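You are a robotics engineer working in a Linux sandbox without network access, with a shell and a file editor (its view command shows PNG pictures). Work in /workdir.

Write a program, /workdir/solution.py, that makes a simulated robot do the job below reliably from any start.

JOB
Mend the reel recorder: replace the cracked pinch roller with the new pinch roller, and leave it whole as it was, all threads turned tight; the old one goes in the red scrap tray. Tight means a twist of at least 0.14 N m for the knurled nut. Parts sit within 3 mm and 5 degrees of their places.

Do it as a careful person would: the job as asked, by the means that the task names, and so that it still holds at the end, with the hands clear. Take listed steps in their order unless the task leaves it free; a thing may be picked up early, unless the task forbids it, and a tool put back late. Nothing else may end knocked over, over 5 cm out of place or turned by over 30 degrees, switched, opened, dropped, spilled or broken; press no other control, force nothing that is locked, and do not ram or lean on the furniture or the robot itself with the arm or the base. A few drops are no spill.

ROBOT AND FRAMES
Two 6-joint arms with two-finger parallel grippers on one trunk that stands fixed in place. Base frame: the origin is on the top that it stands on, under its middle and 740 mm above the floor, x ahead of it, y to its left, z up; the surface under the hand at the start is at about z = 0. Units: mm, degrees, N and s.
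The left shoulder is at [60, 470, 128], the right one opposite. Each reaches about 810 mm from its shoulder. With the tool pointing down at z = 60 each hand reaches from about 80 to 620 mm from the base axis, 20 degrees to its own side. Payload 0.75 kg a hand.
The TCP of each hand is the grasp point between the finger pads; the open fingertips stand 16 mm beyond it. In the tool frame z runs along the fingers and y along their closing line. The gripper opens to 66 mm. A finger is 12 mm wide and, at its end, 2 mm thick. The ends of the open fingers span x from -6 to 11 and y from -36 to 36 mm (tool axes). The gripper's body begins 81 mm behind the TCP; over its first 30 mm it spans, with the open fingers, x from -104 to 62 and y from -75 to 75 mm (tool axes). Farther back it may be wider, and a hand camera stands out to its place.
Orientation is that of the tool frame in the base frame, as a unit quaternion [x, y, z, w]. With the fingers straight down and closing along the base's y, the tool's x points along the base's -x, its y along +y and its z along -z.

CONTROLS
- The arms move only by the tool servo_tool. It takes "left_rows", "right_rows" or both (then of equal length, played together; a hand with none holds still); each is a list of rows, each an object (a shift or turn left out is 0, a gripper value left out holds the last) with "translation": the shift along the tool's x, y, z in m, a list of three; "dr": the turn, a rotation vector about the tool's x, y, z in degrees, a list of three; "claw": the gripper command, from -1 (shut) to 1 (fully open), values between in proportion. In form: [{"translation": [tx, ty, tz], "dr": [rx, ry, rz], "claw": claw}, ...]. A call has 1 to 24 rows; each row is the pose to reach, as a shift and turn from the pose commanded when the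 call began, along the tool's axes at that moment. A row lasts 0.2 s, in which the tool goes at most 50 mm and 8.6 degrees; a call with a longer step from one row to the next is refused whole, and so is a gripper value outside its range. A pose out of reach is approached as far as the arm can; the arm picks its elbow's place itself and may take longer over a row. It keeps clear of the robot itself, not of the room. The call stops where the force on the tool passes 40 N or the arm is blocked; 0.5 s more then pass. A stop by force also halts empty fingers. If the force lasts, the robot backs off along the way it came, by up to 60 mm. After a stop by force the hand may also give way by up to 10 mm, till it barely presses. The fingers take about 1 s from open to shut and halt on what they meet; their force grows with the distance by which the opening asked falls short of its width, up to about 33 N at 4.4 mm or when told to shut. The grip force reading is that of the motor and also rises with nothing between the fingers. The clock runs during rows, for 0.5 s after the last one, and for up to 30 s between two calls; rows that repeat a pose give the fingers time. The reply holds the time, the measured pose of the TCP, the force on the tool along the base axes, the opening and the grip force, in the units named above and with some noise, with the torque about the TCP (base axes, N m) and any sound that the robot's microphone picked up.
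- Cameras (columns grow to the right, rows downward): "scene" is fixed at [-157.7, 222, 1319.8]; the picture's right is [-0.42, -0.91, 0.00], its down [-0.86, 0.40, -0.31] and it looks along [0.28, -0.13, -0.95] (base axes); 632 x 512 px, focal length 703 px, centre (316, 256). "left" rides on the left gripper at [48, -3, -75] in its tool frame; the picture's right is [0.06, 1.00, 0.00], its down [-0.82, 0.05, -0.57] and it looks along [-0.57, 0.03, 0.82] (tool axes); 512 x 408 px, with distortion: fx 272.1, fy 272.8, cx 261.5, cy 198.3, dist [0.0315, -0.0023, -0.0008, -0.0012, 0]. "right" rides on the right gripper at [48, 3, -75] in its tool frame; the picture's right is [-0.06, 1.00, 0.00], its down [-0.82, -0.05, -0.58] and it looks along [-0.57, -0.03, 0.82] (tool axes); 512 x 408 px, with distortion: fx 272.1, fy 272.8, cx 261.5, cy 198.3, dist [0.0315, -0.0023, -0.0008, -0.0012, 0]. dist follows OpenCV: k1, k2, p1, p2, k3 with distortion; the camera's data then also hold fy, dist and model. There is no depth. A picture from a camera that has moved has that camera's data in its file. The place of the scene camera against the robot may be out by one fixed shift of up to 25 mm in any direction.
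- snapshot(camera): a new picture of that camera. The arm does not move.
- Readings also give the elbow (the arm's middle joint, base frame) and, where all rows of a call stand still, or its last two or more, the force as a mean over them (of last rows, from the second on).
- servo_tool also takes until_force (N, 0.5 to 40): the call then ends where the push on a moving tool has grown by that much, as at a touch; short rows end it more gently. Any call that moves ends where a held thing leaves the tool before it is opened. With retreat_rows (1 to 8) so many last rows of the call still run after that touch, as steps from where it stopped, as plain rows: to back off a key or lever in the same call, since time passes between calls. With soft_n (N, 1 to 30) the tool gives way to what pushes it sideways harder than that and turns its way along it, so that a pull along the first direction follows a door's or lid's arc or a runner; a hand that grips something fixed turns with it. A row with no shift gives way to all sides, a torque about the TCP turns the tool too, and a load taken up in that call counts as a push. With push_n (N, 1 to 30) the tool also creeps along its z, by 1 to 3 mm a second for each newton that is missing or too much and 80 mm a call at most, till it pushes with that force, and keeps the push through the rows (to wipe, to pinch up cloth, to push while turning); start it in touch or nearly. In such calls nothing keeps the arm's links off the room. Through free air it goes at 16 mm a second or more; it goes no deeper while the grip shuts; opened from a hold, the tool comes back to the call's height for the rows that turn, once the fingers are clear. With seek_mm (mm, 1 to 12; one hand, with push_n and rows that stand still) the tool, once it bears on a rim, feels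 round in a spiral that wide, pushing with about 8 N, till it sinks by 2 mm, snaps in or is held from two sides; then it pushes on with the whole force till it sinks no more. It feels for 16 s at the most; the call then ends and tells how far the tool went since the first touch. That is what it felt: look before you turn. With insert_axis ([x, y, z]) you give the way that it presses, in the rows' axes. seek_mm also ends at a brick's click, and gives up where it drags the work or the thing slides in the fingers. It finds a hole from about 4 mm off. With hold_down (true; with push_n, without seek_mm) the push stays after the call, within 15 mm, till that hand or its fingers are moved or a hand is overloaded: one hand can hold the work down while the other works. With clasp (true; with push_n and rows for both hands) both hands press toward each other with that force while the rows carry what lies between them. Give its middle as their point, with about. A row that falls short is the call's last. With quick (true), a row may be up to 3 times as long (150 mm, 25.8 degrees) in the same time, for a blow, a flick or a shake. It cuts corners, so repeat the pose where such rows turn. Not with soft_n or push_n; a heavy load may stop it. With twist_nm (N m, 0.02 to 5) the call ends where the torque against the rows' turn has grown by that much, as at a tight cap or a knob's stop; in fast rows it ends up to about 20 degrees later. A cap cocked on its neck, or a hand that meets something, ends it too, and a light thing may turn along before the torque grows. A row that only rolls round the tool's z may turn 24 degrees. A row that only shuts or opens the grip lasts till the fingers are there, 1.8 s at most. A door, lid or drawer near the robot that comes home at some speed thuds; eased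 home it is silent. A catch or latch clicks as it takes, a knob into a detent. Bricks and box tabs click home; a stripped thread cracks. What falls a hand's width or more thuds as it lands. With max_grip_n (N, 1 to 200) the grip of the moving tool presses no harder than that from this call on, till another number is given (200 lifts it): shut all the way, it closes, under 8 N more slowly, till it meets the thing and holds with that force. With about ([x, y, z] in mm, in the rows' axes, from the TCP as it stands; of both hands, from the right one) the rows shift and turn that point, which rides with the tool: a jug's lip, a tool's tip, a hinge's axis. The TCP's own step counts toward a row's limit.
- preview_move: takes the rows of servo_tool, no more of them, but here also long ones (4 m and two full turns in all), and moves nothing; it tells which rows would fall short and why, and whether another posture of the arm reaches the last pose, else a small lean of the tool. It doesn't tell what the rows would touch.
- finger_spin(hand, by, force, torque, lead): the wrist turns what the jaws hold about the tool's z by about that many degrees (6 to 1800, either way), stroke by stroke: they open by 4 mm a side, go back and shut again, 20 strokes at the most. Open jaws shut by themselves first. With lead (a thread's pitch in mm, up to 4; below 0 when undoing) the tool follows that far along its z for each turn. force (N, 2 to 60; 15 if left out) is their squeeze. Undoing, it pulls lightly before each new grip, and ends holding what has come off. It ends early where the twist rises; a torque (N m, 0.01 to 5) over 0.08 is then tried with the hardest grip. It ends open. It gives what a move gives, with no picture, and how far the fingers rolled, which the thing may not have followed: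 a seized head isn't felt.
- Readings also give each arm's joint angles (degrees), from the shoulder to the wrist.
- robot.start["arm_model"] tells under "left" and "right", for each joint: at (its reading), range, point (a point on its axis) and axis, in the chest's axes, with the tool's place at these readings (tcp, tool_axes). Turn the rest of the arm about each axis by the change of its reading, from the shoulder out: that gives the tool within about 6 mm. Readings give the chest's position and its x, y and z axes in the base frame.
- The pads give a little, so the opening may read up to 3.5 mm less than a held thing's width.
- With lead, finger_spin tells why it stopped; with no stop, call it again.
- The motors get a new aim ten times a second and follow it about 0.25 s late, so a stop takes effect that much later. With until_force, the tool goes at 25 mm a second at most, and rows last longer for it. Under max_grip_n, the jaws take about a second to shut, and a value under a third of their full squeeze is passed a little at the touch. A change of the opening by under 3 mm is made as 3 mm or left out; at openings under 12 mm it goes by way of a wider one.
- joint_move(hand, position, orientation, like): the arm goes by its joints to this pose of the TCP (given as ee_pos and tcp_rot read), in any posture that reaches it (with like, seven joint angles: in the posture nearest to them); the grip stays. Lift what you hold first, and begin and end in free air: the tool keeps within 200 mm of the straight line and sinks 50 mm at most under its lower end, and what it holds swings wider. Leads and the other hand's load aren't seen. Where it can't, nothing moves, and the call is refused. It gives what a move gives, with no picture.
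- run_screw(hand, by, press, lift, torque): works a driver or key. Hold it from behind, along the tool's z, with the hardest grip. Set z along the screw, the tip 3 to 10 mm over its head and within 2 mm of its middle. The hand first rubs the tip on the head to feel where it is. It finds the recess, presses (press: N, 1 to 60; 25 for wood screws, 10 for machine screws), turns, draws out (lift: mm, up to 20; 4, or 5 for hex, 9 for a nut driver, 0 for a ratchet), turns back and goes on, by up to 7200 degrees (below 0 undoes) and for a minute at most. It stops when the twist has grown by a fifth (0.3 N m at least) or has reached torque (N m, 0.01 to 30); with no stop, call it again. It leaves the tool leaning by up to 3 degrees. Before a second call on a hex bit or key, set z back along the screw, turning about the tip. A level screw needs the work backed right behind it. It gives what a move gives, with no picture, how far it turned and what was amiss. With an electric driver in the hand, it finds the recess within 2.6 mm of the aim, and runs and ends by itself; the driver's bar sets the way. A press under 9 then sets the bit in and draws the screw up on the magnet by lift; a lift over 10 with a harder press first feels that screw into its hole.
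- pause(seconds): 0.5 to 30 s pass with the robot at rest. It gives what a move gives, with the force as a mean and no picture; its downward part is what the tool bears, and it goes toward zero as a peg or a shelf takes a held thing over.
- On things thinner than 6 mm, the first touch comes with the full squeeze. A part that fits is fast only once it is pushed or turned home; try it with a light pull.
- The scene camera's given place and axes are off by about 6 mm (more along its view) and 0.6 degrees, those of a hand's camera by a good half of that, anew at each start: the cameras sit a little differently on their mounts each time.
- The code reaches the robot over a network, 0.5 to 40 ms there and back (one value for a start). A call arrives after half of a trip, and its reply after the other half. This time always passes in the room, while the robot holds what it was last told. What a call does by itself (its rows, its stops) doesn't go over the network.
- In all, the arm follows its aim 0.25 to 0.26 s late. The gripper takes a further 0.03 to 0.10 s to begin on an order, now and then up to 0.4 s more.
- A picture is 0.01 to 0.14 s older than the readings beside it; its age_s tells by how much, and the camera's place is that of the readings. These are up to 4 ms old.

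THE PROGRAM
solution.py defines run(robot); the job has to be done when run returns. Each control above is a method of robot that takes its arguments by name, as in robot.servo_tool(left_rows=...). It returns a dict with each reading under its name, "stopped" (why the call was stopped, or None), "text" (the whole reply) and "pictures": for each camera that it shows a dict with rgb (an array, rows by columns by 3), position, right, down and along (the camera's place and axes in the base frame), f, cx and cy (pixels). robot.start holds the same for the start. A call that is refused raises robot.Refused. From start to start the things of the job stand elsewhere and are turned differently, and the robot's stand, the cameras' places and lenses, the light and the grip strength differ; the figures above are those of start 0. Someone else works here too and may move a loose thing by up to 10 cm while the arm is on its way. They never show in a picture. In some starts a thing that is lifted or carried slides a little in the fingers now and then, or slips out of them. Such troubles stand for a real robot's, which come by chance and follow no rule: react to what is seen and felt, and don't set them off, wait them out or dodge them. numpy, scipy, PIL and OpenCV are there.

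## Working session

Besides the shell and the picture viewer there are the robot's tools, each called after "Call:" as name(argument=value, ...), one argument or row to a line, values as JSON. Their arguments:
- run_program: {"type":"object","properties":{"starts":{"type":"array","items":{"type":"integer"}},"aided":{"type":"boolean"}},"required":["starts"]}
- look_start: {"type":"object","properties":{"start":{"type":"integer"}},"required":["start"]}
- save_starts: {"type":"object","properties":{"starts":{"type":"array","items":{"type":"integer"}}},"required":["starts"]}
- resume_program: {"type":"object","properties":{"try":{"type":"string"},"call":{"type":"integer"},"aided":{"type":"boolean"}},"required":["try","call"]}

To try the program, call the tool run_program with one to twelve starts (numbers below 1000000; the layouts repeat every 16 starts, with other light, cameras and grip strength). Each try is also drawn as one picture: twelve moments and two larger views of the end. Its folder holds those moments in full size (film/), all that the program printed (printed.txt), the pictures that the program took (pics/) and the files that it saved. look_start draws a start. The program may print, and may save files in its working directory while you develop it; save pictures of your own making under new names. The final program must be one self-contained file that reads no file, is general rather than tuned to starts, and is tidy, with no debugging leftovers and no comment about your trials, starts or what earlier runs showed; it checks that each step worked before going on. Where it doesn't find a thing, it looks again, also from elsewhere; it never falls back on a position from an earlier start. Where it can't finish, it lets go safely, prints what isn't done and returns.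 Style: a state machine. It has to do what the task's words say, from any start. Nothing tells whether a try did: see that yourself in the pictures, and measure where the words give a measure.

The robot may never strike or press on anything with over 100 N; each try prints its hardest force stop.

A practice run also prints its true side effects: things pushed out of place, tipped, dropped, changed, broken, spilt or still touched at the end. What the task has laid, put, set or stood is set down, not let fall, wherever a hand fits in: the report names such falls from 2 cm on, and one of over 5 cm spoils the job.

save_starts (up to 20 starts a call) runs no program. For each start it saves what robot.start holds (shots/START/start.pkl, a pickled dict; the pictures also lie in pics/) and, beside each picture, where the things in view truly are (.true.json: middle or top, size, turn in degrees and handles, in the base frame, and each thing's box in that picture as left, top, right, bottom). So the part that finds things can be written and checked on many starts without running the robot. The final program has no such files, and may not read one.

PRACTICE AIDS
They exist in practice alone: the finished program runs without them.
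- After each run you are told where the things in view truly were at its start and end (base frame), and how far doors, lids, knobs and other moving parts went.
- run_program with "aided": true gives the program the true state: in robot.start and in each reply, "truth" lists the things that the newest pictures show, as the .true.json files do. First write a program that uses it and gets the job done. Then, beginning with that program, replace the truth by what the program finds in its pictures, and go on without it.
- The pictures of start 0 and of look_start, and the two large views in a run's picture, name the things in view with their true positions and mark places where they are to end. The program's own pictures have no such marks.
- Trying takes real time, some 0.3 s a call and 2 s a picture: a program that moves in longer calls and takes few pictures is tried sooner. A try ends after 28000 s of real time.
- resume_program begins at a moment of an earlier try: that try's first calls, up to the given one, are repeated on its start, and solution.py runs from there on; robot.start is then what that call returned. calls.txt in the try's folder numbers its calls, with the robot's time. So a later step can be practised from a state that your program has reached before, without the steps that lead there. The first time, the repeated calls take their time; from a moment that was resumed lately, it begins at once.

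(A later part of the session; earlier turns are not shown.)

```bash
cd /workdir/dev/src; cat 40_arm.py 50_bench.py
```

```text
# ---------------------------------------------------------------- the arms

JOINTS = [0, 1, 3, 4, 5, 6]


class Chain:
    """Kinematics of one arm in the base frame; angles in degrees."""

    def __init__(self, model, chest):
        self.at = np.array(model["at"])[JOINTS]
        self.axes = unit(np.array(model["axis"])[JOINTS] @ chest[:3, :3].T)
        self.points = carry(chest, np.array(model["point"])[JOINTS])
        self.tool = chest @ frame(model["tcp"], Rotation.from_matrix(np.array(model["tool_axes"]).T).as_matrix())

    def forward(self, angles):
        """The tool's pose, and its shift and turn for one degree of each joint."""
        pose, axes, points = np.eye(4), [], []
        for axis, point, angle in zip(self.axes, self.points, angles - self.at):
            axes.append(pose[:3, :3] @ axis)
            points.append(carry(pose, point))
            swing = turn(axis * angle)
            pose = pose @ frame(point - swing @ point, swing)
        pose = pose @ self.tool
        return pose, np.vstack([np.radians(np.cross(axes, pose[:3, 3] - points)).T, np.transpose(axes)])

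    def solve(self, pose, angles):
        for _ in range(40):
            here, slopes = self.forward(angles)
            step = np.linalg.lstsq(slopes, step_between(here, pose), rcond=None)[0]
            size = np.abs(step).max()
            angles = angles + step * min(1, 15 / max(size, 1e-9))
            if size < 1e-3:
                return angles
        raise Trouble("a pose is out of reach")


class Friction:
    """Each joint rests off its command by its sag and by a dead band; both are refined as the arm moves."""

    def __init__(self):
        self.state = np.zeros((6, 2))
        self.spread = np.array([np.diag([doubt, doubt]) ** 2 for doubt in (0.04, 0.15, 0.1, 0.06, 0.06, 0.05)])

    def lead(self, lever, directions):
        """Degrees by which commands must lead the joints, with the hand `lever` mm out from the shoulder."""
        sag = np.array([0, 0.35 - 0.0036 * lever, -0.5, 0.05, 0.06, 0]) + self.state[:, 0]
        band = np.array([0.17, 0.3 + 0.0019 * lever, 0.48, 0.2, 0.21, 0.19]) + self.state[:, 1]
        return sag + directions * band

    def learn(self, directions, misses):
        for j in np.flatnonzero(directions):
            row = np.array([1.0, directions[j]])
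            self.spread[j] += np.diag([0.02, 0.01]) ** 2
            gain = self.spread[j] @ row / (row @ self.spread[j] @ row + 0.25 ** 2)
            self.state[j] += gain * np.clip(misses[j], -0.6, 0.6)
            self.spread[j] -= np.outer(gain, row @ self.spread[j])


class Arm:
    """One arm. Its camera keeps a Kalman filter of how its readings map to the recorder's frame."""

    OFFSETS, MOUNT, STAND, LOCAL = slice(0, 6), slice(6, 12), slice(12, 16), slice(16, 22)
    STAND_SPREAD = np.array([20.0, 20.0, 3.0, 2.0])
    LOCAL_SPREAD = np.array([0.5, 0.5, 0.5, 0.12, 0.12, 0.12])
    HAND_LENGTH, FULL_STRETCH = 199.7, 596.0
    STIFFNESS = np.array([0.9, 5.7, 4.9, 0.22, 0.8, 0.22])  # N m a degree

    def __init__(self, robot, side, recorder):
        self.robot, self.side, self.recorder = robot, side, recorder
        self.sign = 1 if side == "right" else -1
        self.headings = 90 + 30 * self.sign + np.arange(-90, 91, 15)
        self.heard = ""
        start = robot.start
        self.chain = Chain(start["arm_model"][side], frame(start["chest position"], np.array(start["chest axes"]).T))
        self.friction = Friction()
        self.read(start)
        self.command = self.reading
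        self.mount = inverse(self.reading) @ View(start["pictures"][side]).reported
        self.errors = np.zeros(22)
        self.doubt = np.diag(np.r_[1.2, 0.6, 0.6, 2.5, 2.5, 2.5, [4.0] * 3, [0.3] * 3,
                                   self.STAND_SPREAD, self.LOCAL_SPREAD] ** 2)
        self.stand = upright((0, 0, 0), -90)
        self.last_look = self.reading
        self.knows_fingers = self.knows_recorder = self.parked = False
        self.part = None

    # --- readings

    def read(self, reply):
        side = self.side
        self.reading = frame(reply[side + "_ee_pos"], Rotation.from_quat(reply[side + "_tcp_rot"]).as_matrix())
        self.angles = self.chain.solve(self.reading, np.array(reply[side + "_joint angles"])[JOINTS])
        self.opening = reply[side + "_opening"]
        self.twist = -self.reading[:3, 2] @ reply[side + "_wrist_torque"]
        self.heard += " ".join(line for line in reply["text"].splitlines() if line.startswith("heard"))
        self.reply = reply

    def recorder_pose(self, errors=None):
        x, y, z, yaw = (self.errors if errors is None else errors)[self.STAND]
        return nudged(self.stand, np.array([x, y, z, 0, 0, yaw]))

    def tool(self, errors=None):
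        """The tool's true pose in the recorder's frame."""
        errors = self.errors if errors is None else errors
        in_base = self.chain.forward(self.angles + errors[self.OFFSETS])[0]
        return nudged(inverse(self.recorder_pose(errors)) @ in_base, errors[self.LOCAL])

    def camera(self, errors=None):
        errors = self.errors if errors is None else errors
        return self.tool(errors) @ nudged(self.mount, errors[self.MOUNT])

    def heading(self, pose):
        """The heading of a tool pose, counted so that the wrist stays within its range."""
        middle = self.headings.mean()
        return middle + wrapped(yaw_of(pose) + 180 - middle)

    def angles_for(self, pose, near):
        offsets = self.errors[self.OFFSETS]
        return self.chain.solve(self.recorder_pose() @ nudged(pose, -self.errors[self.LOCAL]), near + offsets) - offsets

    def from_shoulder(self, pose):
        """The way from the shoulder to the wrist for a tool pose."""
        shoulder = carry(inverse(self.recorder_pose()), self.chain.points[1])
        return pose[:3, 3] - self.HAND_LENGTH * pose[:3, 2] - shoulder

    def stretch(self, pose):
        """The share of its reach that the arm needs for a pose."""
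        return np.linalg.norm(self.from_shoulder(pose)) / self.FULL_STRETCH

    def shortfall(self, place, headroom=4):
        """The share of its reach that the arm lacks to bring its fingertips to a place and somewhat over it."""
        return max(self.stretch(tips_at(np.add(place, (0, 0, headroom)), 0)) - 1, 0)

    def within_reach(self, pose):
        """The pose, drawn level toward the shoulder as far as is needed."""
        way = self.from_shoulder(pose)
        excess = np.hypot(*way[:2]) - np.sqrt(self.FULL_STRETCH ** 2 - way[2] ** 2)
        return nudged(pose, np.r_[-max(excess, 0) * unit(way[:2]), 0, 0, 0, 0])

    def underside(self, opening=None):
        """Points, in tool axes, under the hand and what it holds."""
        points = hand_points(self.opening if opening is None else opening)
        return np.vstack([points, carry(self.part.held, self.part.foot)]) if self.part else points

    # --- seeing

    def expect_recorder(self, stand):
        """Starts afresh from a rough pose of the recorder in the base frame."""
        self.stand, self.errors[self.STAND], self.knows_recorder = stand, 0, False
        self.doubt[self.STAND, :], self.doubt[:, self.STAND] = 0, 0
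        self.doubt[self.STAND, self.STAND] = np.diag(self.STAND_SPREAD ** 2)

    def allow_for_sliding(self, distance):
        """The recorder stands loose on its board, so any touch may have shifted it."""
        self.doubt[self.STAND, self.STAND] += np.diag([distance, distance, 0, 0.4 * distance]) ** 2

    def absorb(self, slopes, fit, step):
        """Kalman update from a fit whose prior was the filter's own prediction."""
        prior = slopes @ self.doubt @ slopes.T
        gain = self.doubt @ slopes.T @ np.linalg.inv(prior)
        self.errors = self.errors + gain @ step
        self.doubt = self.doubt - gain @ (prior - fit.covariance) @ gain.T

    def find_fingers(self, view):
        """Fixes the camera's mount against the open fingers, which it sees as dark shapes."""
        edges = finger_edges(FULL_OPENING)
        level = np.log(view.grey + 10)

        def trace(x):
            return view.trace(edges, nudged(self.mount, x))

        def contrast(x):
            pixels, normals = trace(x)
            outside, inside = (map_coordinates(level, (pixels + k * normals).T[::-1], order=1) for k in (4, -4))
            return np.mean(np.minimum(outside - inside, 1.0) - 0.5 * inside)

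        shifts = np.arange(-12, 12.1, 1.5)
        start = max((np.array([x, y, z, 0, 0, 0]) for x in shifts for y in shifts for z in shifts[::2]), key=contrast)
        prior = self.errors[self.MOUNT]
        fit = Fit(view, trace, lambda x, pixels: view.shows(pixels), prior, self.doubt[self.MOUNT, self.MOUNT],
                  (6, 4, 3, 2), start=start)
        if fit.share > 0.6:
            self.absorb(np.eye(22)[self.MOUNT], fit, fit.x - prior)
            self.knows_fingers = True

    def look(self):
        """A picture from this hand, posed in the recorder's frame; view.located tells whether that was seen."""
        view = View(self.robot.snapshot(camera=self.side)["pictures"][self.side])
        if not self.knows_fingers and self.opening > FULL_OPENING - 1:
            self.find_fingers(view)
        mount = nudged(self.mount, self.errors[self.MOUNT])
        view.fingers = view.blind = view.shadow(finger_bodies(self.opening), 3, mount)
        if self.part:
            view.blind = view.fingers | view.shadow([carry(self.part.held, self.part.body)], 5, mount)

        moved = step_between(self.last_look, self.reading)
        kept = 0.97 * np.exp(-np.linalg.norm(moved[:3]) / 120 - np.linalg.norm(moved[3:]) / 60)
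        self.last_look = self.reading
        self.errors[self.LOCAL] *= kept
        self.doubt[self.LOCAL, :] *= kept
        self.doubt[:, self.LOCAL] *= kept
        self.doubt[self.LOCAL, self.LOCAL] += (1 - kept ** 2) * np.diag(self.LOCAL_SPREAD ** 2)

        view.pose = self.camera()
        slopes = jacobian(lambda errors: step_between(view.pose, self.camera(errors)), self.errors)
        spread = slopes @ self.doubt @ slopes.T
        if np.sqrt(spread[0, 0] + spread[1, 1]) > 6:
            places = self.recorder.search(view, (0, 0), (70, 70), range(-12, 13, 2))
            fits = [self.recorder.fit_camera(view, spread, (12, 9, 6, 4, 3, 2, 2),
                                             step_between(view.pose, inverse(place) @ view.pose)) for place in places]
        else:
            fits = [self.recorder.fit_camera(view, spread, (4, 3, 2))]
            if fits[0].share < 0.6:
                fits.append(self.recorder.fit_camera(view, spread, (14, 10, 7, 4, 3, 2)))
        view.fit = fit = max(fits, key=lambda fit: fit.count)
        view.located = fit.count >= 30 and fit.share >= 0.5
        if view.located:
            self.absorb(slopes, fit, fit.x)
            view.pose = nudged(view.pose, fit.x)
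            self.errors[self.LOCAL] += step_between(self.tool(), view.pose @ inverse(self.camera()) @ self.tool())
        view.tool = self.tool()
        return view

    # --- moving

    def aim(self, angles, directions=0):
        """The pose to command, as the readings count it, for the joints to stop at these angles."""
        pose = self.chain.forward(angles)[0]
        lever = apart(pose[:3, 3], self.chain.points[1])
        return self.chain.forward(angles + self.friction.lead(lever, directions))[0]

    def resume_command(self):
        """Sets the command outright to one that holds the arm where it is, as is needed after any stop."""
        pose = self.aim(self.angles)
        try:
            self.read(self.robot.joint_move(hand=self.side, position=pose[:3, 3].tolist(),
                                            orientation=Rotation.from_matrix(pose[:3, :3]).as_quat().tolist(),
                                            like=list(self.reply[self.side + "_joint angles"])))
            self.command = pose
        except self.robot.Refused:
            self.command = self.reading

    def send(self, poses, opening=None, may_stop=False, **options):
        """Plays commanded poses; tells whether they ran to their end."""
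        steps, last = [], self.command
        for pose in poses:
            step = step_between(last, pose)
            parts = int(max(np.linalg.norm(step[:3]) / 48, np.hypot(*step[3:5]) / 5, abs(step[5]) / 6.5)) + 1
            steps += [pose] if options.get("rolling") else [nudged(last, step * (k + 1) / parts) for k in range(parts)]
            last = pose
        options.pop("rolling", None)
        for first in range(0, len(steps), 24):
            chunk = steps[first:first + 24]
            rows = [{"translation": (step[:3, 3] / 1000).tolist(), "dr": turn_of(step[:3, :3]).tolist()}
                    for step in inverse(self.command) @ np.array(chunk)]
            if opening is not None:
                rows[0]["claw"] = float(np.clip(2 * opening / FULL_OPENING - 1, -1, 1))
            self.read(self.robot.servo_tool(**{self.side + "_rows": rows}, **options))
            self.command, reason = chunk[-1], self.reply["stopped"]
            if reason:
                self.resume_command()
                if not may_stop:
                    raise Trouble(f"the {self.side} arm was stopped ({reason})")
                return False
        return True

    def follow(self, path, free=True):
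        """Runs through joint angles, each command leading its joint by the dead band."""
        turned_at = previous = self.angles
        directions, poses = np.zeros(6), []
        for angles in path:
            moving = np.abs(angles - previous) > 0.02
            turning = moving & (np.sign(angles - previous) != directions)
            turned_at = np.where(turning, previous, turned_at)
            directions = np.where(moving, np.sign(angles - previous), directions)
            previous = np.where(moving, angles, previous)
            poses.append(self.aim(angles, directions))
        self.send(poses + poses[-1:])
        if free:
            self.friction.learn(directions * (np.abs(path[-1] - turned_at) > 0.8), path[-1] - self.angles)

    def run_through(self, poses, free=True):
        """Passes poses of the recorder's frame, five a second; free=False where the hand may touch something."""
        path = [self.angles]
        for pose in poses:
            path.append(self.angles_for(self.within_reach(pose), path[-1]))
        self.follow(path[1:], free)

    def move(self, goal, speed=120.0, free=True):
        """A straight, eased move; speed in mm/s."""
        start = self.tool()
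        step = step_between(start, goal)
        count = int(max(np.linalg.norm(step[:3]) / (0.2 * speed), np.linalg.norm(step[3:]) / 4.4)) + 1
        shares = np.linspace(0, 1, count + 1)[1:]
        self.run_through([nudged(start, step * (share + 0.15 * np.sin(np.pi * share))) for share in shares], free)

    def settle(self, goal, across=0.5, along=1.0, lean=0.7, tries=12):
        """Works the fingertips to within `across` and `along` (mm) and `lean` (degrees) of a pose."""
        tip = frame((0, 0, FINGERTIP))
        for attempt in range(tries + 1):
            tolerance = np.array([across, across, along, lean, lean, 1.5 * lean]) * (1 + 0.06 * attempt)
            miss = step_between(self.tool() @ tip, goal @ tip) / tolerance
            if max(np.hypot(*miss[:2]), abs(miss[2]), np.hypot(*miss[3:5]), abs(miss[5])) < 1:
                return True
            if attempt == tries:
                return False
            pose, slopes = self.chain.forward(self.angles + self.errors[self.OFFSETS])
            slopes[:3] += np.cross(np.radians(slopes[3:].T), pose[:3, 2] * FINGERTIP).T
            slopes = np.kron(np.eye(2), self.recorder_pose()[:3, :3].T) @ slopes / tolerance[:, None]
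            for joints in ([0], [3], [4], [5], [3, 4], [0, 4], [0, 2, 4], [0, 1, 4], [0, 3, 4, 5], [0, 2, 3, 4, 5], range(6)):
                step = np.zeros(6)
                step[joints] = np.linalg.lstsq(slopes[:, joints], miss, rcond=None)[0]
                left = miss - slopes @ step
                if max(2 * np.hypot(*left[:2]), *np.abs(left[2:])) < 0.7:
                    break
            self.follow([self.angles + step * share for share in (0.6, 1.0)], free=False)

    def press(self, force, hold=2, may_stop=False):
        """Commands the soft joints so far beyond where they are that the hand pushes straight down with that force."""
        give = -force * np.degrees(self.chain.forward(self.angles)[1][2]) / 1000 / self.STIFFNESS
        goal = self.aim(self.angles + give, np.clip(give / 0.2, -1, 1))
        halfway = nudged(self.command, step_between(self.command, goal) / 2)
        return self.send([halfway] + [goal] * hold, may_stop=may_stop)

    def relax(self):
        self.press(0, hold=1)

    def roll(self, degrees, depth=0.0, hold=1, **options):
        """Rolls the wrist alone, clockwise from above, while the command goes `depth` further down."""
        count = int(abs(degrees) / 18.1) + 1
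        shares = np.r_[np.linspace(0, 1, count + 1)[1:], np.ones(hold)]
        poses = [self.command @ frame((0, 0, depth * share), turn([0, 0, degrees * share])) for share in shares]
        return self.send(poses, rolling=True, **options)

    def set_opening(self, opening, force=200):
        self.send([self.aim(self.angles)], opening=opening, max_grip_n=force)


# ---------------------------------------------------------------- the bench

class Bench:
    """Everything on the table, as a map of heights."""

    def __init__(self):
        self.recorder = Recorder()
        self.cover = Cover()
        self.nut = Nut()
        self.washer = Disc("dust washer", 10.5, 3.2, 8.0, 3.0, 22, WASHER_SEAT)
        self.cracked = CrackedRoller("cracked pinch roller", 12.0, 6.0, 13.0, 2.5, 22, ROLLER_SEAT)
        self.new = NewRoller("new pinch roller", 12.0, 6.0, 13.0, 2.5, 22, ROLLER_SEAT)
        self.discs = [self.nut, self.washer, self.cracked, self.new]
        self.parts = [self.cover] + self.discs + [posture for disc in self.discs for posture in disc.postures]
        self.board = np.eye(4)
        # The search for these two begins in the middle of the board's free ends.
        self.new.pose, self.new.mounted, self.new.known = frame((-215, -20, BOARD_TOP)), False, False
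        self.tray = Tray((215, -20, 0))

    def update_recorder(self):
        self.recorder.covered = self.cover.mounted
        tops = [part.place[2] + part.height for part in self.discs if part.mounted]
        self.recorder.stack_top = max(tops, default=ROLLER_SEAT)

    def follow_recorder(self, shift):
        """Keeps all that lies round the recorder where it is when the recorder, and so the frame, has shifted."""
        self.board = inverse(shift) @ self.board
        for thing in [self.tray] + [part for part in self.parts if not part.mounted]:
            thing.pose = inverse(shift) @ thing.pose

    def blocks(self, without=None):
        blocks = [(self.board, BOARD_BLOCK)] + [(np.eye(4), block) for block in RECORDER_BLOCKS]
        blocks += [(self.tray.pose, block) for block in TRAY_BLOCKS if self.tray.known]
        return blocks + [(part.pose, part.block) for part in self.parts
                         if part is not without and not part.holder and (part.known or part.mounted)]

    def heights(self, points, margin=0.0, without=None):
        """The top of what stands at, or within `margin` of, each point."""
        points, tops = np.asarray(points, float)[..., :2], 0.0
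        for pose, (x, y, half_x, half_y, rounding, top) in self.blocks(without):
            local = (points - pose[:2, 3]) @ pose[:2, :2] - (x, y)
            outside = np.linalg.norm(np.maximum(np.abs(local) - (half_x, half_y), 0), axis=-1)
            tops = np.maximum(tops, (outside <= rounding + margin) * (pose[2, 3] + top))
        return tops

    def surface(self, place, part):
        return float(self.heights(place, 0, part))

    def taken(self, place, part):
        """Whether another part is known to be at this very place."""
        return any(other.name != part.name and other.known and not other.holder and apart(place, other.place) < 8
                   and abs(place[2] - other.place[2]) < 5 and isinstance(other, Disc) == isinstance(part, Disc)
                   for other in self.parts)

    def gap(self, pose, underside, margin, without=None):
        """The least height of a hand's underside over what is beneath it."""
        points = carry(pose, underside)
        return np.min(points[:, 2] - self.heights(points, margin, without))

    def way_in(self, arm, part):
        """Heading, lean and opening with which the fingers best get round a part."""
        if part is self.cover:
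            return part.usual_heading(arm) + yaw_of(part.pose), 0, FULL_OPENING
        if part.mounted:
            return arm.headings[0] if part is self.nut else part.usual_heading(arm), 0, part.width + 16
        pole = inverse(arm.recorder_pose())[:2, 3]
        ways = []
        for (heading, width, price), lean, play in product(part.ways_round(arm), (0, -8, 8, -16, 16), (16, 7)):
            pose, underside = part.grasp(heading, lean), hand_points(width + play)
            room = max([-9] + [margin for margin in (0, 2, 4, 7, 10) if self.gap(pose, underside, margin, part) > 0])
            if room >= 0 and np.linalg.norm(carry(pose, underside)[:, :2] - pole, axis=1).min() > 35:
                ways.append((room - price - (16 - play) / 3 - abs(lean) / 1.5, heading, lean, width + play))
        if not ways:
            raise Trouble(f"the fingers cannot get at the {part.name}")
        return max(ways)[1:]

    def free_spot(self, part, arms, wish):
        """The place nearest to `wish` where a part can lie flat, with room round it for open fingers."""
        footprint = part.room[:, :2]
        underside = hand_points(min(part.width + 21, FULL_OPENING))
        spots = [(x, y) for x in range(-280, 281, 10) for y in range(-80, 121, 10) if apart((x, y), wish) < 160]
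        for margin in (12, 6, 3):
            for spot in sorted(spots, key=lambda spot: apart(spot, wish)):
                place = np.array([*spot, self.surface(spot, part)])
                pose = tips_at(place + [0, 0, part.grip_level], part.usual_heading(arms[0]))
                if (place[2] in (BOARD_TOP, DECK_TOP) and not any(arm.shortfall(place, 50) for arm in arms)
                        and np.all(self.heights(footprint * 1.15 + spot, 0, part) == place[2])
                        and np.all(self.heights(footprint + spot, margin, part) == place[2])
                        and self.gap(pose, underside, margin, part) > 0):
                    return place
        raise Trouble(f"there is no free place for the {part.name}")
```

```bash
cd /workdir/dev/src; cat 60_hands.py
```

```text
# ---------------------------------------------------------------- handling the parts

class Hands:
    """What the two arms can do with the parts. One arm works at a time while the other is parked."""

    def __init__(self, robot, bench):
        self.robot, self.bench = robot, bench
        self.arms = [Arm(robot, side, bench.recorder) for side in ("right", "left")]

    # --- getting about

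    def travel(self, goal):
        """Carries the hand to a pose, clear of everything on the bench but no higher than that takes."""
        arm = self.arm
        start, goal = arm.tool(), arm.within_reach(goal)
        swing = np.r_[np.zeros(5), arm.heading(goal) - arm.heading(start)]
        step = step_between(nudged(start, swing), goal)
        shares = np.linspace(0, 1, int(max(np.linalg.norm(step[:3]) / 24, abs(swing[5]) / 5.5)) + 2)
        poses = [nudged(nudged(start, swing * share), step * share) for share in shares]
        underside, clearance = arm.underside(), 15 if arm.part else 25
        levels = np.array([pose[2, 3] for pose in poses])
        needed = levels + clearance - [self.bench.gap(pose, underside, 20) for pose in poses]
        run_up = np.maximum(np.abs(shares[:, None] - shares) * np.hypot(*step[:2]) - 24, 0)
        lifts = np.maximum(np.max(needed - run_up, axis=1) - levels, 0)
        if lifts[0] > 3:
            arm.move(raised(start, lifts[0]), 80)
        arm.run_through([raised(pose, lift) for pose, lift in zip(poses[1:], lifts[1:])])
        if lifts[-1] > 1:
            arm.move(goal, 60)

    def over_board(self):
        return tips_at((150 * self.arm.sign, -10, 170), self.arm.headings.mean())

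    def park(self):
        arm = self.arm
        if arm.tool()[2, 3] < 180:
            self.travel(self.over_board())
        self.travel(inverse(arm.recorder_pose()) @ hand_down((270, -370 * arm.sign, 270), 30 * arm.sign))
        arm.parked = True

    def use(self, arm):
        if arm is not self.arm and not self.arm.parked:
            self.park()
        self.arm, was_parked, arm.parked = arm, arm.parked, False
        if not arm.knows_recorder:
            self.calibrate()
        elif was_parked:
            self.travel(self.over_board())
            self.look()

    def use_best_arm(self, start, goal):
        self.use(min(self.arms, key=lambda arm: (arm.shortfall(start, 25), arm.shortfall(goal), arm is not self.arm)))

    # --- looking

    def look(self, at_recorder=False):
        self.bench.update_recorder()
        view = self.arm.look()
        if at_recorder and not view.located:
            self.arm.knows_recorder = False
            raise Trouble("the recorder is not where it was")
        return view

    def far_views(self):
        """Pictures that may show the whole recorder, each with the doubt in its camera's axes."""
        def picture(camera):
            return View(self.robot.snapshot(camera=camera)["pictures"][camera])

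        yield picture("scene"), 0.5
        for arm in self.arms:
            if not arm.parked:
                self.arm = arm
                self.park()
        yield picture("scene"), 0.5
        for arm in self.arms:
            self.arm, arm.parked = arm, False
            self.travel(inverse(arm.recorder_pose()) @ hand_down((270, -60 * arm.sign, 300), 0))
            yield picture(arm.side), 4.0
            self.park()

    def locate_recorder(self):
        """Finds the recorder from afar, at the start or after it has been moved."""
        for view, lean in self.far_views():
            stand = self.bench.recorder.find_from_afar(view, lean)
            if stand is not None:
                break
        else:
            raise Trouble("the recorder is not to be found")
        shift = inverse(self.arm.recorder_pose()) @ stand
        if self.bench.tray.known and apart(shift[:3, 3], (0, 0)) > 25:
            self.bench.follow_recorder(upright((*shift[:2, 3], 0), yaw_of(shift)))
        for arm in self.arms:
            arm.expect_recorder(stand)

    def calibrate(self):
        """Looks at the recorder in several postures, which tells the errors of this arm's joints apart."""
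        arm, located = self.arm, []
        for x, y, z, swing in ((60, -10, 234, 90), (50, -50, 194, 45), (20, -60, 174, 0), (40, -43, 164, 90)):
            self.travel(tips_at((x * arm.sign, y, z), 90 + swing * arm.sign))
            located.append(self.look().located)
        arm.knows_recorder = sum(located) >= 3
        if not arm.knows_recorder:
            raise Trouble(f"the {arm.side} camera does not find the recorder")

    def search(self, thing):
        """Looks for a thing from one place after another, the nearest to where it was last first."""
        for posture in thing.postures:
            posture.known = False
        last = thing.pose[:2, 3].copy()
        pole = inverse(self.arm.recorder_pose())[:2, 3]
        spots = [last] + [(x, y) for x in range(-330, 331, 110) for y in range(-140, 101, 80)]
        spots = [(x, min(y, 100)) for x, y in spots if apart((x, y - 30), pole) > 130]
        for spot in sorted(spots, key=lambda spot: apart(spot, last))[:20]:
            viewpoint = tips_at((spot[0], spot[1] - 30, 150), 90)
            self.use(min(self.arms, key=lambda arm: arm.stretch(viewpoint) - 0.3 * (arm is self.arm)))
            self.travel(viewpoint)
            if not self.arm.part and self.arm.opening < FULL_OPENING - 3:
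                self.arm.set_opening(FULL_OPENING)
            view = self.look()
            if any(shape.find(view, self.bench, spot, 130) for shape in [thing, *thing.postures]):
                return
        raise Trouble(f"the {thing.name} is not to be found")

    def finds(self, thing, within):
        """Looks at a thing afresh and tells whether it is still within so many mm of where it was."""
        before = thing.pose[:2, 3].copy()
        view = self.look(at_recorder=apart(before, POST) < 30)
        return thing.find(view, self.bench, before, 120) and apart(thing.pose[:2, 3], before) < within

    # --- taking

    def reach_for(self, part):
        """Brings the open fingers round a part, looking at each stage; False if it is not where it was."""
        arm = self.arm
        heading, lean, opening = self.bench.way_in(arm, part)
        over = float(self.bench.heights(part.place, 8)) - part.place[2] - part.grip_level
        arm.set_opening(opening)
        self.travel(raised(part.grasp(heading, lean), over + 40))
        if not self.finds(part, 20):
            return False
        for rise, speed, across in ((over + 8, 60, 1.5), (0, 35, 0.6)):
            goal = raised(part.grasp(heading, lean), rise)
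            arm.move(goal, speed, free=rise > 0)
            arm.settle(goal, across, 1.5 * across, 1.2 * across)
            if not self.finds(part, 4):
                return False
        return arm.settle(part.grasp(heading, lean), 1.0, 1.2, 1.0, tries=6)

    def grip(self, part, squeeze):
        arm = self.arm
        arm.set_opening(0, squeeze)
        part.take_into(arm)
        if not part.fills(arm.opening):
            raise Trouble(f"the fingers did not get hold of the {part.name}")

    def pull(self, forces):
        """Pulls the held part up with one force after another; tells whether it came."""
        arm, start = self.arm, self.arm.tool()[2, 3]
        for force in forces:
            arm.press(-force, hold=3)
            if arm.tool()[2, 3] > start + 3.5:
                arm.part.mounted = False
                return True
        return False

    def regrip_nut(self, heading, squeeze):
        """Lets go of the nut on its post, rolls the wrist to a heading and takes the nut again."""
        arm, nut = self.arm, self.bench.nut
        if arm.part:
            self.let_go()
        arm.roll(arm.heading(arm.tool()) - heading)
        if self.finds(nut, np.inf) and not nut.mounted:
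            raise Trouble("the nut has fallen off its post")
        arm.settle(nut.grasp(heading), 0.8, 1.3, 1.2)
        self.grip(nut, squeeze)
        arm.relax()

    def unscrew(self):
        """Turns the nut back, half a turn at a stroke, until it comes with a light pull."""
        arm, nut = self.arm, self.bench.nut
        for _ in range(30):
            arm.roll(-np.ptp(arm.headings), -PITCH / 2)
            if nut.place[2] > THREAD_START - 2 and self.pull([4, 4]):
                return True
            self.regrip_nut(arm.headings[0], nut.squeeze)
        return False

    def pick_up(self, part):
        """Grips a part, frees it if it is mounted, and lifts it; sets it down again if the hold is awkward."""
        arm = self.arm
        self.grip(part, part.squeeze)
        if part.mounted:
            arm.relax()
            came = self.unscrew() if part is self.bench.nut else self.pull([5, 5, 9, 13, 17, 21, 25, 29])
            self.after_touching()
            if not came:
                raise Trouble(f"the {part.name} does not come off")
            clear = (*part.pose[:2, 3], part.clear_level)
            arm.move(part.hand_for(clear, arm.heading(arm.tool())), 35, free=False)
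            self.check_hold()
        else:
            place = part.place
            arm.move(raised(arm.tool(), 15), 40, free=False)
            self.check_hold()
            if lean_of(arm.tool()) > 5:
                self.set_down(self.bench.free_spot(part, [arm], place))
            elif part.overlap < 0.6 * (part.height - part.grip_level):
                self.stand_on(place, arm.heading(arm.tool()))

    def check_hold(self):
        """Measures how the part sits in the fingers, as it may have slid."""
        part = self.arm.part
        view = self.look()
        if not part.fills(self.arm.opening):
            raise Trouble(f"the {part.name} has slipped out of the fingers")
        fit = part.fit_in_hand(view)
        if fit.good:
            part.held = inverse(view.tool) @ fit.pose

    def take(self, part, goal):
        """Gets a part into a hand whose fingertips can reach `goal`, passing it across the deck if need be."""
        for _ in range(16):
            fallen = [posture for posture in part.postures if posture.known]
            if part.holder:
                self.use(part.holder)
                if self.arm.shortfall(goal) == min(arm.shortfall(goal) for arm in self.arms):
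                    return
                both = sorted(self.arms, key=lambda arm: arm is not self.arm)
                self.set_down(self.bench.free_spot(part, both, (85 * self.arm.sign, -55)))
            elif part.known:
                self.use_best_arm(part.place, goal)
                if self.reach_for(part):
                    self.pick_up(part)
            elif fallen:
                self.set_right(part, fallen[0])
            else:
                self.search(part)
        raise Trouble(f"the {part.name} cannot be picked up")

    # --- righting a disc that has fallen

    def set_right(self, disc, fallen):
        """Turns it by a quarter: from upside down onto its rim, or from its rim onto its foot."""
        self.use_best_arm(fallen.place, fallen.place)
        disc.mounted = False
        try:
            self.tip_over(fallen) if fallen is disc.on_rim else self.stand_up(fallen)
        finally:
            disc.pose, fallen.known = frame(fallen.place), False

    def shift_to(self, part, place):
        """Moves a loose part to a place unless it is there; tells whether it then is."""
        if apart(part.place, place) > 8 and self.reach_for(part):
            self.pick_up(part)
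            if part.holder:
                self.set_down(place)
        return part.known and apart(part.place, place) < 8

    def stand_up(self, disc):
        """Takes it with the hand leaning one way and sets it down leaning the other, at a corner of the deck."""
        arm = self.arm
        corner, heading = np.array([112 * arm.sign, -78, DECK_TOP]), arm.headings.mean()
        if self.shift_to(disc, corner):
            grasp = disc.grasp(heading, 31)
            arm.set_opening(disc.width + 12)
            self.travel(raised(grasp, 25))
            self.look()
            arm.move(grasp, 30, free=False)
            arm.settle(grasp, 1.0, 1.2, 1.5)
            self.grip(disc, disc.squeeze)
            arm.move(raised(arm.tool(), 25), 40, free=False)
            goal = tips_at(corner, heading, -52)
            goal = raised(goal, DECK_TOP - carry(goal @ disc.held, disc.body)[:, 2].min())
            arm.move(raised(goal, 25), 40)
            arm.settle(raised(goal, 5), 2.0, 1.5, 1.2)
            arm.move(goal, 15, free=False)
            self.let_go()
            arm.move(raised(arm.tool(), 40), 50, free=False)
            arm.move(tips_at(corner + [0, 0, 85], heading))

    def tip_over(self, standing):
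        """Pushes it over with the shut fingers, at a place with room all round."""
        arm = self.arm
        if self.shift_to(standing, self.bench.free_spot(standing, [arm], standing.place)) and self.reach_for(standing):
            way, grasp = standing.toward_foot(self.look()), arm.tool()
            arm.move(raised(grasp, 28), 50)
            arm.set_opening(0)
            for shift, rise, speed in ((-18, 28, 50), (-18, 10, 30), (5, 10, 15), (5, 50, 50)):
                arm.move(nudged(raised(grasp, rise), np.r_[shift * way, 0, 0, 0]), speed, free=False)

    # --- putting

    def after_touching(self):
        for arm in self.arms:
            arm.allow_for_sliding(1.0)

    def let_go(self):
        arm, part = self.arm, self.arm.part
        arm.relax()
        part.leave_hand()
        arm.set_opening(min(max(arm.opening, part.width - 2) + 16, FULL_OPENING))

    def lower(self, place, heading):
        """Lowers the held part straight onto a seat, wiggling it where it catches."""
        arm, part = self.arm, self.arm.part
        drop = part.place[2] - place[2] + 1
        for level in np.linspace(part.place[2], place[2] - 1, int(drop / 6.5) + 2)[1:]:
            centre = np.array([*place[:2], level])
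            arm.move(part.hand_for(centre, heading), 20, free=False)
            for _ in range(3):
                if part.place[2] > level + 1.9:
                    arm.run_through([part.hand_for(centre + (x, y, 0), heading + swing) for x, y, swing in part.WIGGLE],
                                    free=False)
            if part.place[2] > level + 3.2:
                return

    def stand_on(self, place, heading):
        """Stands the held part on the flat place just under it, and looks where it has come to rest."""
        arm, part = self.arm, self.arm.part
        just_over = part.hand_for(np.add(place, (0, 0, 5)), heading)
        arm.move(just_over, 40, free=False)
        arm.settle(just_over, 2.0, 1.5, 1.2)
        arm.move(part.hand_for(np.add(place, (0, 0, -1)), heading), 20, free=False)
        self.let_go()
        arm.move(raised(arm.tool(), part.height + 12), 60, free=False)
        self.finds(part, 10)

    def set_down(self, place):
        heading = self.arm.part.usual_heading(self.arm)
        self.travel(self.arm.part.hand_for(np.add(place, (0, 0, 22)), heading))
        self.check_hold()
        self.stand_on(place, heading)

    def put_aside(self, part, across, back):
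        """Lays a part on the board, on the side of the arm that takes it."""
        self.take(part, part.over_seat)
        self.set_down(self.bench.free_spot(part, [self.arm], (across * self.arm.sign, back)))

    def bring_home(self, part, rest, heading, slack=1.8):
        """Lines the held part up over its seat and lowers it until its foot is within `slack` of the level `rest`."""
        arm = self.arm
        self.travel(part.hand_for((*part.seat[:2], part.clear_level), heading))
        for _ in range(4):
            for across in (1.2, 0.4):
                self.check_hold()
                just_over = part.hand_for((*part.seat[:2], part.entry_level + 3), heading)
                arm.move(just_over, 40)
                arm.settle(just_over, across, 1.2, 1.5 * across)
            self.lower((*part.seat[:2], rest), heading)
            self.after_touching()
            self.check_hold()
            if apart(part.place, part.seat) < 2 and part.place[2] < rest + slack:
                part.mounted = True
                return
            arm.move(part.hand_for((*part.seat[:2], part.clear_level), heading), 35, free=False)
        raise Trouble(f"the {part.name} does not go onto its seat")

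    def leave_on_seat(self):
        """Lets go of a part and draws the hand up; it counts as seated only once it has been seen so."""
        part = self.arm.part
        self.let_go()
        self.arm.move(raised(self.arm.tool(), part.clear_level - part.seat[2]), 50, free=False)
        part.known = False
        if not self.finds(part, np.inf):
            self.search(part)
```

```bash
cd /workdir/dev/src; cat 70_job.py; cat ../hooks.py ../x3.py ../upg.py ../chaos.py
```

```text
# ---------------------------------------------------------------- the job

class State(Enum):
    SURVEY = "find the recorder, the new roller and the scrap tray"
    REMOVE_COVER = "take off the head cover"
    REMOVE_NUT = "unscrew the knurled nut"
    REMOVE_WASHER = "lift off the dust washer"
    SCRAP_ROLLER = "put the cracked roller in the scrap tray"
    FIT_ROLLER = "fit the new roller"
    FIT_WASHER = "put the dust washer back"
    START_NUT = "put the knurled nut back"
    TIGHTEN_NUT = "turn the knurled nut tight"
    FIT_COVER = "snap the head cover home"
    CHECK = "check that the cracked roller lies in the tray"
    DONE = "withdraw"


class Job:
    """The state machine. Each step works from the bench as it is found, so it can be repeated after a mishap."""

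    PATIENCE = 5
    TIGHT = 0.18  # N m over the twist of free running

    def __init__(self, robot):
        self.robot = robot
        self.bench = Bench()
        self.hands = Hands(robot, self.bench)
        self.state = State.SURVEY
        self.failures = Counter()

    def run(self):
        while self.state is not State.DONE:
            try:
                self.state = getattr(self, self.state.name.lower())()
            except Exception as trouble:
                print(f"Trouble in the step '{self.state.value}': {trouble}.")
                self.failures[self.state] += 1
                self.attempt(self.recover)
                if self.failures[self.state] >= self.PATIENCE:
                    break
        self.withdraw()

    def attempt(self, action):
        try:
            action()
        except Exception as trouble:
            print(f"Further trouble: {trouble}.")

    # --- the steps

    def survey(self):
        bench, hands = self.bench, self.hands
        for arm in hands.arms:
            arm.resume_command()
        hands.locate_recorder()
        hands.use(hands.arms[1])
        hands.search(bench.new)
        hands.use(hands.arms[0])
        hands.search(bench.tray)
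        return State.REMOVE_COVER

    def remove_cover(self):
        self.hands.put_aside(self.bench.cover, 230, 100)
        return State.REMOVE_NUT

    def remove_nut(self):
        self.hands.put_aside(self.bench.nut, 190, 35)
        return State.REMOVE_WASHER

    def remove_washer(self):
        self.hands.put_aside(self.bench.washer, 250, 35)
        return State.SCRAP_ROLLER

    def scrap_roller(self):
        hands, tray, roller = self.hands, self.bench.tray, self.bench.cracked
        for _ in range(4):
            if not tray.known:
                hands.search(tray)
            hands.take(roller, tray.middle + [0, 0, 15])
            hands.travel(roller.hand_for(tray.middle + [0, 0, 50], 90))
            if hands.finds(tray, 12):
                hands.set_down(tray.middle)
                if tray.holds(roller):
                    return State.CHECK if self.bench.cover.mounted else State.FIT_ROLLER
        raise Trouble("the cracked roller is not in the tray")

    def fit_disc(self, part):
        self.hands.take(part, part.over_seat)
        self.hands.bring_home(part, part.seat[2], 90, slack=9)
        self.hands.leave_on_seat()
        if not part.seated:
            raise Trouble(f"the {part.name} is not down on its seat")

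    def fit_roller(self):
        self.fit_disc(self.bench.new)
        return State.FIT_WASHER

    def fit_washer(self):
        self.fit_disc(self.bench.washer)
        return State.START_NUT

    def start_nut(self):
        """Gives the nut its first half turn; the fingers keep hold until a light pull shows that it has caught."""
        hands, nut = self.hands, self.bench.nut
        for _ in range(4):
            hands.take(nut, nut.over_seat)
            arm = hands.arm
            hands.bring_home(nut, THREAD_START, arm.headings[-1])
            arm.press(2)
            arm.roll(np.ptp(arm.headings), PITCH / 2, twist_nm=0.12, may_stop=True)
            if not hands.pull([4, 4]):
                return State.TIGHTEN_NUT
        raise Trouble("the nut does not catch on its thread")

    def tighten_nut(self):
        hands, nut = self.hands, self.bench.nut
        if not nut.holder:
            hands.search(nut)
            if not (nut.known and nut.mounted and hands.reach_for(nut)):
                return State.START_NUT
        arm, running, bindings = hands.arm, [0.06], 0
        for _ in range(30):
            hands.regrip_nut(arm.headings[-1], 22)
            if arm.roll(np.ptp(arm.headings), PITCH / 2, twist_nm=0.12, may_stop=True):
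                running.append(arm.twist)
                continue
            hands.regrip_nut(arm.headings.mean(), nut.squeeze)
            if nut.place[2] > NUT_SEAT + 1.5:
                bindings += 1
                if bindings == 3:
                    self.state = State.START_NUT
                    raise Trouble("the nut binds before it is down")
            elif self.wrench(np.median(running)):
                hands.after_touching()
                hands.leave_on_seat()
                if nut.seated:
                    return State.FIT_COVER
                break
        raise Trouble("the nut does not come tight on its seat")

    def wrench(self, friction):
        """Turns the nut on in small steps; tells whether the twist, net of the wrist's friction, has shown it tight."""
        arm, twists = self.hands.arm, []
        for _ in range(24):
            arm.roll(1.2, hold=2)
            twists.append(arm.twist - friction)
            if sum(twist >= self.TIGHT for twist in twists) >= 4 or twists[-1] >= 1.5 * self.TIGHT:
                return True
        return False

    def fit_cover(self):
        hands, cover = self.hands, self.bench.cover
        hands.take(cover, cover.over_seat)
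        arm = hands.arm
        hands.bring_home(cover, cover.seat[2] + 1, cover.usual_heading(arm))

        def snapped():
            return arm.heard.rfind("snap") > arm.heard.rfind("pop")

        for force in range(4, 37, 4):
            if snapped() or not arm.press(force, hold=3, may_stop=True):
                break
        hands.after_touching()
        hands.leave_on_seat()
        if not (snapped() and cover.seated):
            raise Trouble("the head cover has not snapped home")
        return State.CHECK

    def check(self):
        tray, roller = self.bench.tray, self.bench.cracked
        self.hands.search(tray)
        self.hands.search(roller)
        return State.DONE if tray.holds(roller) else State.SCRAP_ROLLER

    # --- mishaps and the end

    def recover(self):
        """Frees the hand of a part that is lost or fast on the recorder, and draws it up."""
        hands, arm = self.hands, self.hands.arm
        part = arm.part
        if part and (part.mounted or not part.fills(arm.opening)):
            hands.let_go()
            part.known = False
        hands.after_touching()
        arm.move(raised(arm.tool(), np.clip(165 - arm.tool()[2, 3], 0, 150)), 50, free=False)
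        if not arm.knows_recorder and self.state is not State.SURVEY:
            hands.locate_recorder()
            hands.use(arm)

    def withdraw(self):
        hands = self.hands
        if hands.arm.part:
            self.attempt(lambda: hands.put_aside(hands.arm.part, 200, 40))
        self.attempt(hands.park)
        left = [state.value for state in list(State)[list(State).index(self.state):-1]]
        print("Not done: " + "; ".join(left) + "." if left else "The recorder is mended.")


def run(robot):
    Job(robot).run()

# ================= dev hooks
import pickle, time, io, traceback
np.set_printoptions(suppress=True, linewidth=220, precision=1)
LOG, CK, EVENTS = [], {}, []
JOB = [None]
DETAIL = True
import builtins
LINES = []
def print(*a, **k): LINES.append(' '.join(str(x) for x in a))
class Tap:
    def __init__(s, robot): s.r = robot; s.start = robot.start; s.Refused = robot.Refused; s.n = 0; s.last = None; s.truth = robot.start.get('truth'); s.t = 0; s.rec = None; s.peak = 0
    def __getattr__(s, name):
        def call(**kw):
            r = getattr(s.r, name)(**kw); s.n += 1
            if name == 'snapshot': s.last = r; s.truth = r.get('truth', s.truth)
            s.t = r.get('time_s', s.t)
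            keys = ('stops so far', 'time_s', 'left_', 'right_', 'chest', 'left joints', 'right joints')
            t = [l[:170] for l in r['text'].split('\n') if l and not l.startswith(keys) and 'torque grew' not in l]
            if t and name != 'snapshot' and not t[0].startswith(('went by its joints', 'moved by')): print(f'  #{s.n} TEXT', t)
            return r
        return call
def true_of(name):
    robot = JOB[0].robot
    if not robot.truth: return None
    T = {t['name']: t for t in robot.truth if 'centre' in t}
    if 'reel recorder' in T: robot.rec = T['reel recorder']
    if name not in T or robot.rec is None: return None
    rec = robot.rec
    return carry(inverse(upright((*rec['centre'][:2], 0), rec['yaw'])), T[name]['centre']), T[name].get('tilt'), wrapped(T[name].get('yaw', 0) - rec['yaw'])
def versus(part, pose):
    t = true_of(part.name)
    if t is None: return ''
    mid = carry(pose, (0, 0, getattr(part, 'height', 44) / 2))
    return f'err {mid - t[0]} tilt {t[1]}'
_look = Arm.look
def look(self):
    before = self.tool()
    v = _look(self); r = self.robot; v.n = r.n
    d = step_between(before, self.tool())
    if (not v.located and v.fit.seen.sum() > 40) or (np.abs(d[:3]).max() > 1.5 and self.knows_recorder): print(f'  #{r.n} look {self.side[0]} n={v.fit.count} share={v.fit.share:.2f} ok={v.located} d={d}')
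    b = JOB[0].bench
    LOG.append(dict(n=r.n, side=self.side, pic=r.last['pictures'][self.side], pose=v.pose, tool=v.tool, opening=self.opening, blind=np.packbits(v.blind), fingers=np.packbits(v.fingers), located=v.located,
        covered=self.recorder.covered, stack_top=self.recorder.stack_top, truth=r.last.get('truth'), rec=r.rec, stand=self.recorder_pose(), tag=JOB[0].state.name, count=v.fit.count, share=v.fit.share,
        parts={p.name: dict(pose=p.pose, mounted=p.mounted, known=p.known, held=p.held if p.holder else None) for p in b.parts[:5]}, tray=(b.tray.pose, b.tray.known), calls=[]))
    return v
Arm.look = look
_fit = Part.fit
FITS = []
def fit(self, *a, **k):
    f = _fit(self, *a, **k); FITS.append(f); return f
Part.fit = fit
def wrap_find(cls):
    _find = cls.find
    def find(self, view, bench, centre, reach):
        FITS.clear(); t0 = time.process_time()
        ok = _find(self, view, bench, centre, reach)
        LOG[-1]['calls'].append(('find', self.name, np.array(centre), reach, ok, self.pose))
        best = max(FITS, key=lambda f: (f.good, f.share * min(f.count, 80))) if FITS else None
        q = f'n={best.count} s={best.share:.2f} fits={len(FITS)}' if best else f'score={getattr(self, "score", 0):.2f}'
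        bad = not ok or (best is not None and (best.share < 0.7 or len(FITS) > 10))
        if (DETAIL or bad) and (ok or self in bench.parts[:5] or self is bench.tray): print(f'  #{view.n} {"rim" if isinstance(self, DiscOnRim) else "inv" if self is bench.nut.upside_down else "find"} {self.name[:7]} {"ok" if ok else "NO"} {self.pose[:3, 3]} {q} {versus(self, self.pose)} cpu {time.process_time() - t0:.1f}')
        return ok
    cls.find = find
wrap_find(Part); wrap_find(Tray)
_fih = Part.fit_in_hand
def fih(self, view):
    FITS.clear(); f = _fih(self, view)
    LOG[-1]['calls'].append(('hand', self.name, f.good, f.pose))
    d = step_between(self.held, inverse(view.tool) @ f.pose)
    if DETAIL or not f.good or np.abs(d).max() > 1.5: print(f'  #{view.n} hand {self.name[:7]} {"ok" if f.good else "NO"} d={d} n={f.count} s={f.share:.2f} fits={len(FITS)} {versus(self, f.pose)} open {self.holder.opening}')
    return f
Part.fit_in_hand = fih
_settle = Arm.settle
def settle(self, goal, *a, **k):
    n = self.robot.n; ok = _settle(self, goal, *a, **k)
    EVENTS.append(('settle', self.side, a, self.robot.n - n, ok))
    if not ok or self.robot.n - n > 6: print(f'  #{self.robot.n} settle {self.side[0]} {a} tries {self.robot.n - n} ok={ok} miss {step_between(self.tool(), goal)} stretch {self.stretch(goal):.2f}')
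    return ok
Arm.settle = settle
_press = Arm.press
def press(self, force, *a, **k):
    before = self.tool(); ok = _press(self, force, *a, **k)
    if force and DETAIL: print(f'  #{self.robot.n} press {force} moved {step_between(before, self.tool())[:3]} F {self.reply[self.side + "_wrist_force"]}')
    return ok
Arm.press = press
_lower = Hands.lower
def lower(self, place, heading):
    n = self.arm.robot.n; _lower(self, place, heading); ok = self.arm.part.place[2] < place[2] + 2.2
    print(f'  #{self.arm.robot.n} lower {self.arm.part.name[:7]} ok={ok} calls {self.arm.robot.n - n} off {self.arm.part.place - place}')
    return ok
Hands.lower = lower
_grip = Hands.grip
def grip(self, part, squeeze):
    try: _grip(self, part, squeeze)
    finally:
        if part is not self.bench.nut or not part.mounted: print(f'  #{self.arm.robot.n} grip {part.name[:7]} open {self.arm.opening} force {self.arm.reply[self.arm.side + "_grip_force"]} held {part.held[:3, 3]}')
Hands.grip = grip
_wrench = Job.wrench
def wrench(self, friction):
    arm = self.hands.arm; seen = []; _roll = arm.roll
    def roll(*a, **k): _roll(*a, **k); seen.append(round(float(arm.twist - friction), 2))
    arm.roll = roll
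    try: return _wrench(self, friction)
    finally: del arm.roll; print('twists', seen, 'friction %.2f' % friction)
Job.wrench = wrench
def ckpt(job):
    robot = job.robot
    class P(pickle.Pickler):
        def persistent_id(s, o):
            if o is robot: return 'robot'
            if isinstance(o, type) and globals().get(o.__name__) is o and o.__module__ == Arm.__module__: return o.__name__
            if isinstance(o, State): return 'State.' + o.name
    f = io.BytesIO(); P(f).dump(job); CK[robot.n] = f.getvalue()
def restore(robot, run, n):
    class U(pickle.Unpickler):
        def persistent_load(s, k): return robot if k == 'robot' else State[k[6:]] if k.startswith('State.') else globals()[k]
    robot.n = n
    return U(io.BytesIO(pickle.load(open('/workdir/runs/%s/ckpt.pkl' % run, 'rb'))[n])).load()
def wrap_step(name):
    f = getattr(Job, name)
    def step(self):
        ckpt(self); print(f'#{self.robot.n} t={self.robot.t} {name}')
        try: return f(self)
        except Exception as e:
            if not isinstance(e, (Trouble, self.robot.Refused)): print('CRASH', traceback.format_exc())
            raise
    setattr(Job, name, step)
for _s in list(State)[:-1]: wrap_step(_s.name.lower())
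RESUME = None
def run(robot):
    robot = Tap(robot)
    job = JOB[0] = restore(robot, *RESUME) if RESUME else Job(robot)
    try: job.run()
    except Exception: print('CRASH', traceback.format_exc())
    finally:
        s = [e[3] for e in EVENTS if e[0] == 'settle']
        print(f'END calls {robot.n} t={robot.t} looks {len(LOG)} settle tries mean {np.mean(s or [0]):.1f} cpu {time.process_time():.0f}')
        open('log.txt', 'w').write('\n'.join(LINES) + '\n')
        for l in [l for l in LINES if l.startswith(('Trouble', 'Further', 'CRASH', 'Not done'))][:6]: builtins.print(l[-160:])
        pickle.dump(LOG, open('looks.pkl', 'wb')); pickle.dump(CK, open('ckpt.pkl', 'wb'))
CASES = {349.3: ('032_start0', 269), 457.3: ('032_start2', 326), 252.2: ('032_start6', 181)}
_run = run
def run(robot):
    global RESUME
    RESUME = CASES[min(CASES, key=lambda t: abs(t - robot.start['time_s']))]
    _run(robot)
def _stop(self): print('STOP HERE'); return State.DONE
Job.scrap_roller = Job.fit_washer = _stop
_restore = restore
def restore(robot, run, n):
    job = _restore(robot, run, n); old = job.bench; new = Bench(); new.recorder = old.recorder; new.tray = old.tray
    new.board = getattr(old, 'board', new.board)
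    for a, b in zip(old.parts[:5], new.parts):
        b.pose, b.mounted, b.known, b.holder, b.held = a.pose, a.mounted, a.known, a.holder, a.held
        if b.holder: b.holder.part = b
    job.bench = job.hands.bench = new; job.hands.robot = robot
    return job
DETAIL = False
CH = dict(rng=None, left=None, travel=False)
NAMES = ['head cover', 'knurled nut', 'dust washer', 'cracked pinch roller', 'new pinch roller']
_travel = Hands.travel
def travel(self, goal):
    CH['travel'] = True
    try: return _travel(self, goal)
    finally: CH['travel'] = False
Hands.travel = travel
_send = Arm.send
def send(self, poses, *a, **k):
    if CH['rng'] is None:
        CH['rng'] = np.random.default_rng(int(abs(self.robot.start['left_ee_pos'][0] * 1000 + self.robot.start['pictures']['scene']['rgb'].sum())))
        CH['left'] = list(CH['rng'].permutation(NAMES)[:3])
    rng = CH['rng']
    if self.part and CH['travel'] and self.part.name in CH['left'] and len(poses) > 5 and rng.random() < (0.55 if 'roller' not in self.part.name else 0.8):
        part = self.part; CH['left'].remove(part.name); n = rng.integers(1, len(poses) - 3)
        _send(self, poses[:n]); at = part.place
        _send(self, poses[n:n + 3], opening=min(part.width + 5, 66))
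        _send(self, [self.command], opening=0)
        print(f'DROP #{self.robot.n} {part.name} from {at}')
        raise Trouble('dropped on purpose')
    return _send(self, poses, *a, **k)
Arm.send = send
_search = Hands.search
def search(self, thing):
    n = self.arm.robot.n
    try: return _search(self, thing)
    finally:
        if JOB[0].state not in (State.SURVEY, State.CHECK): print(f'SEARCH #{n}-{self.arm.robot.n} {thing.name} known {[s.known for s in [thing, *thing.postures]]} true {true_of(thing.name)}')
Hands.search = search
```

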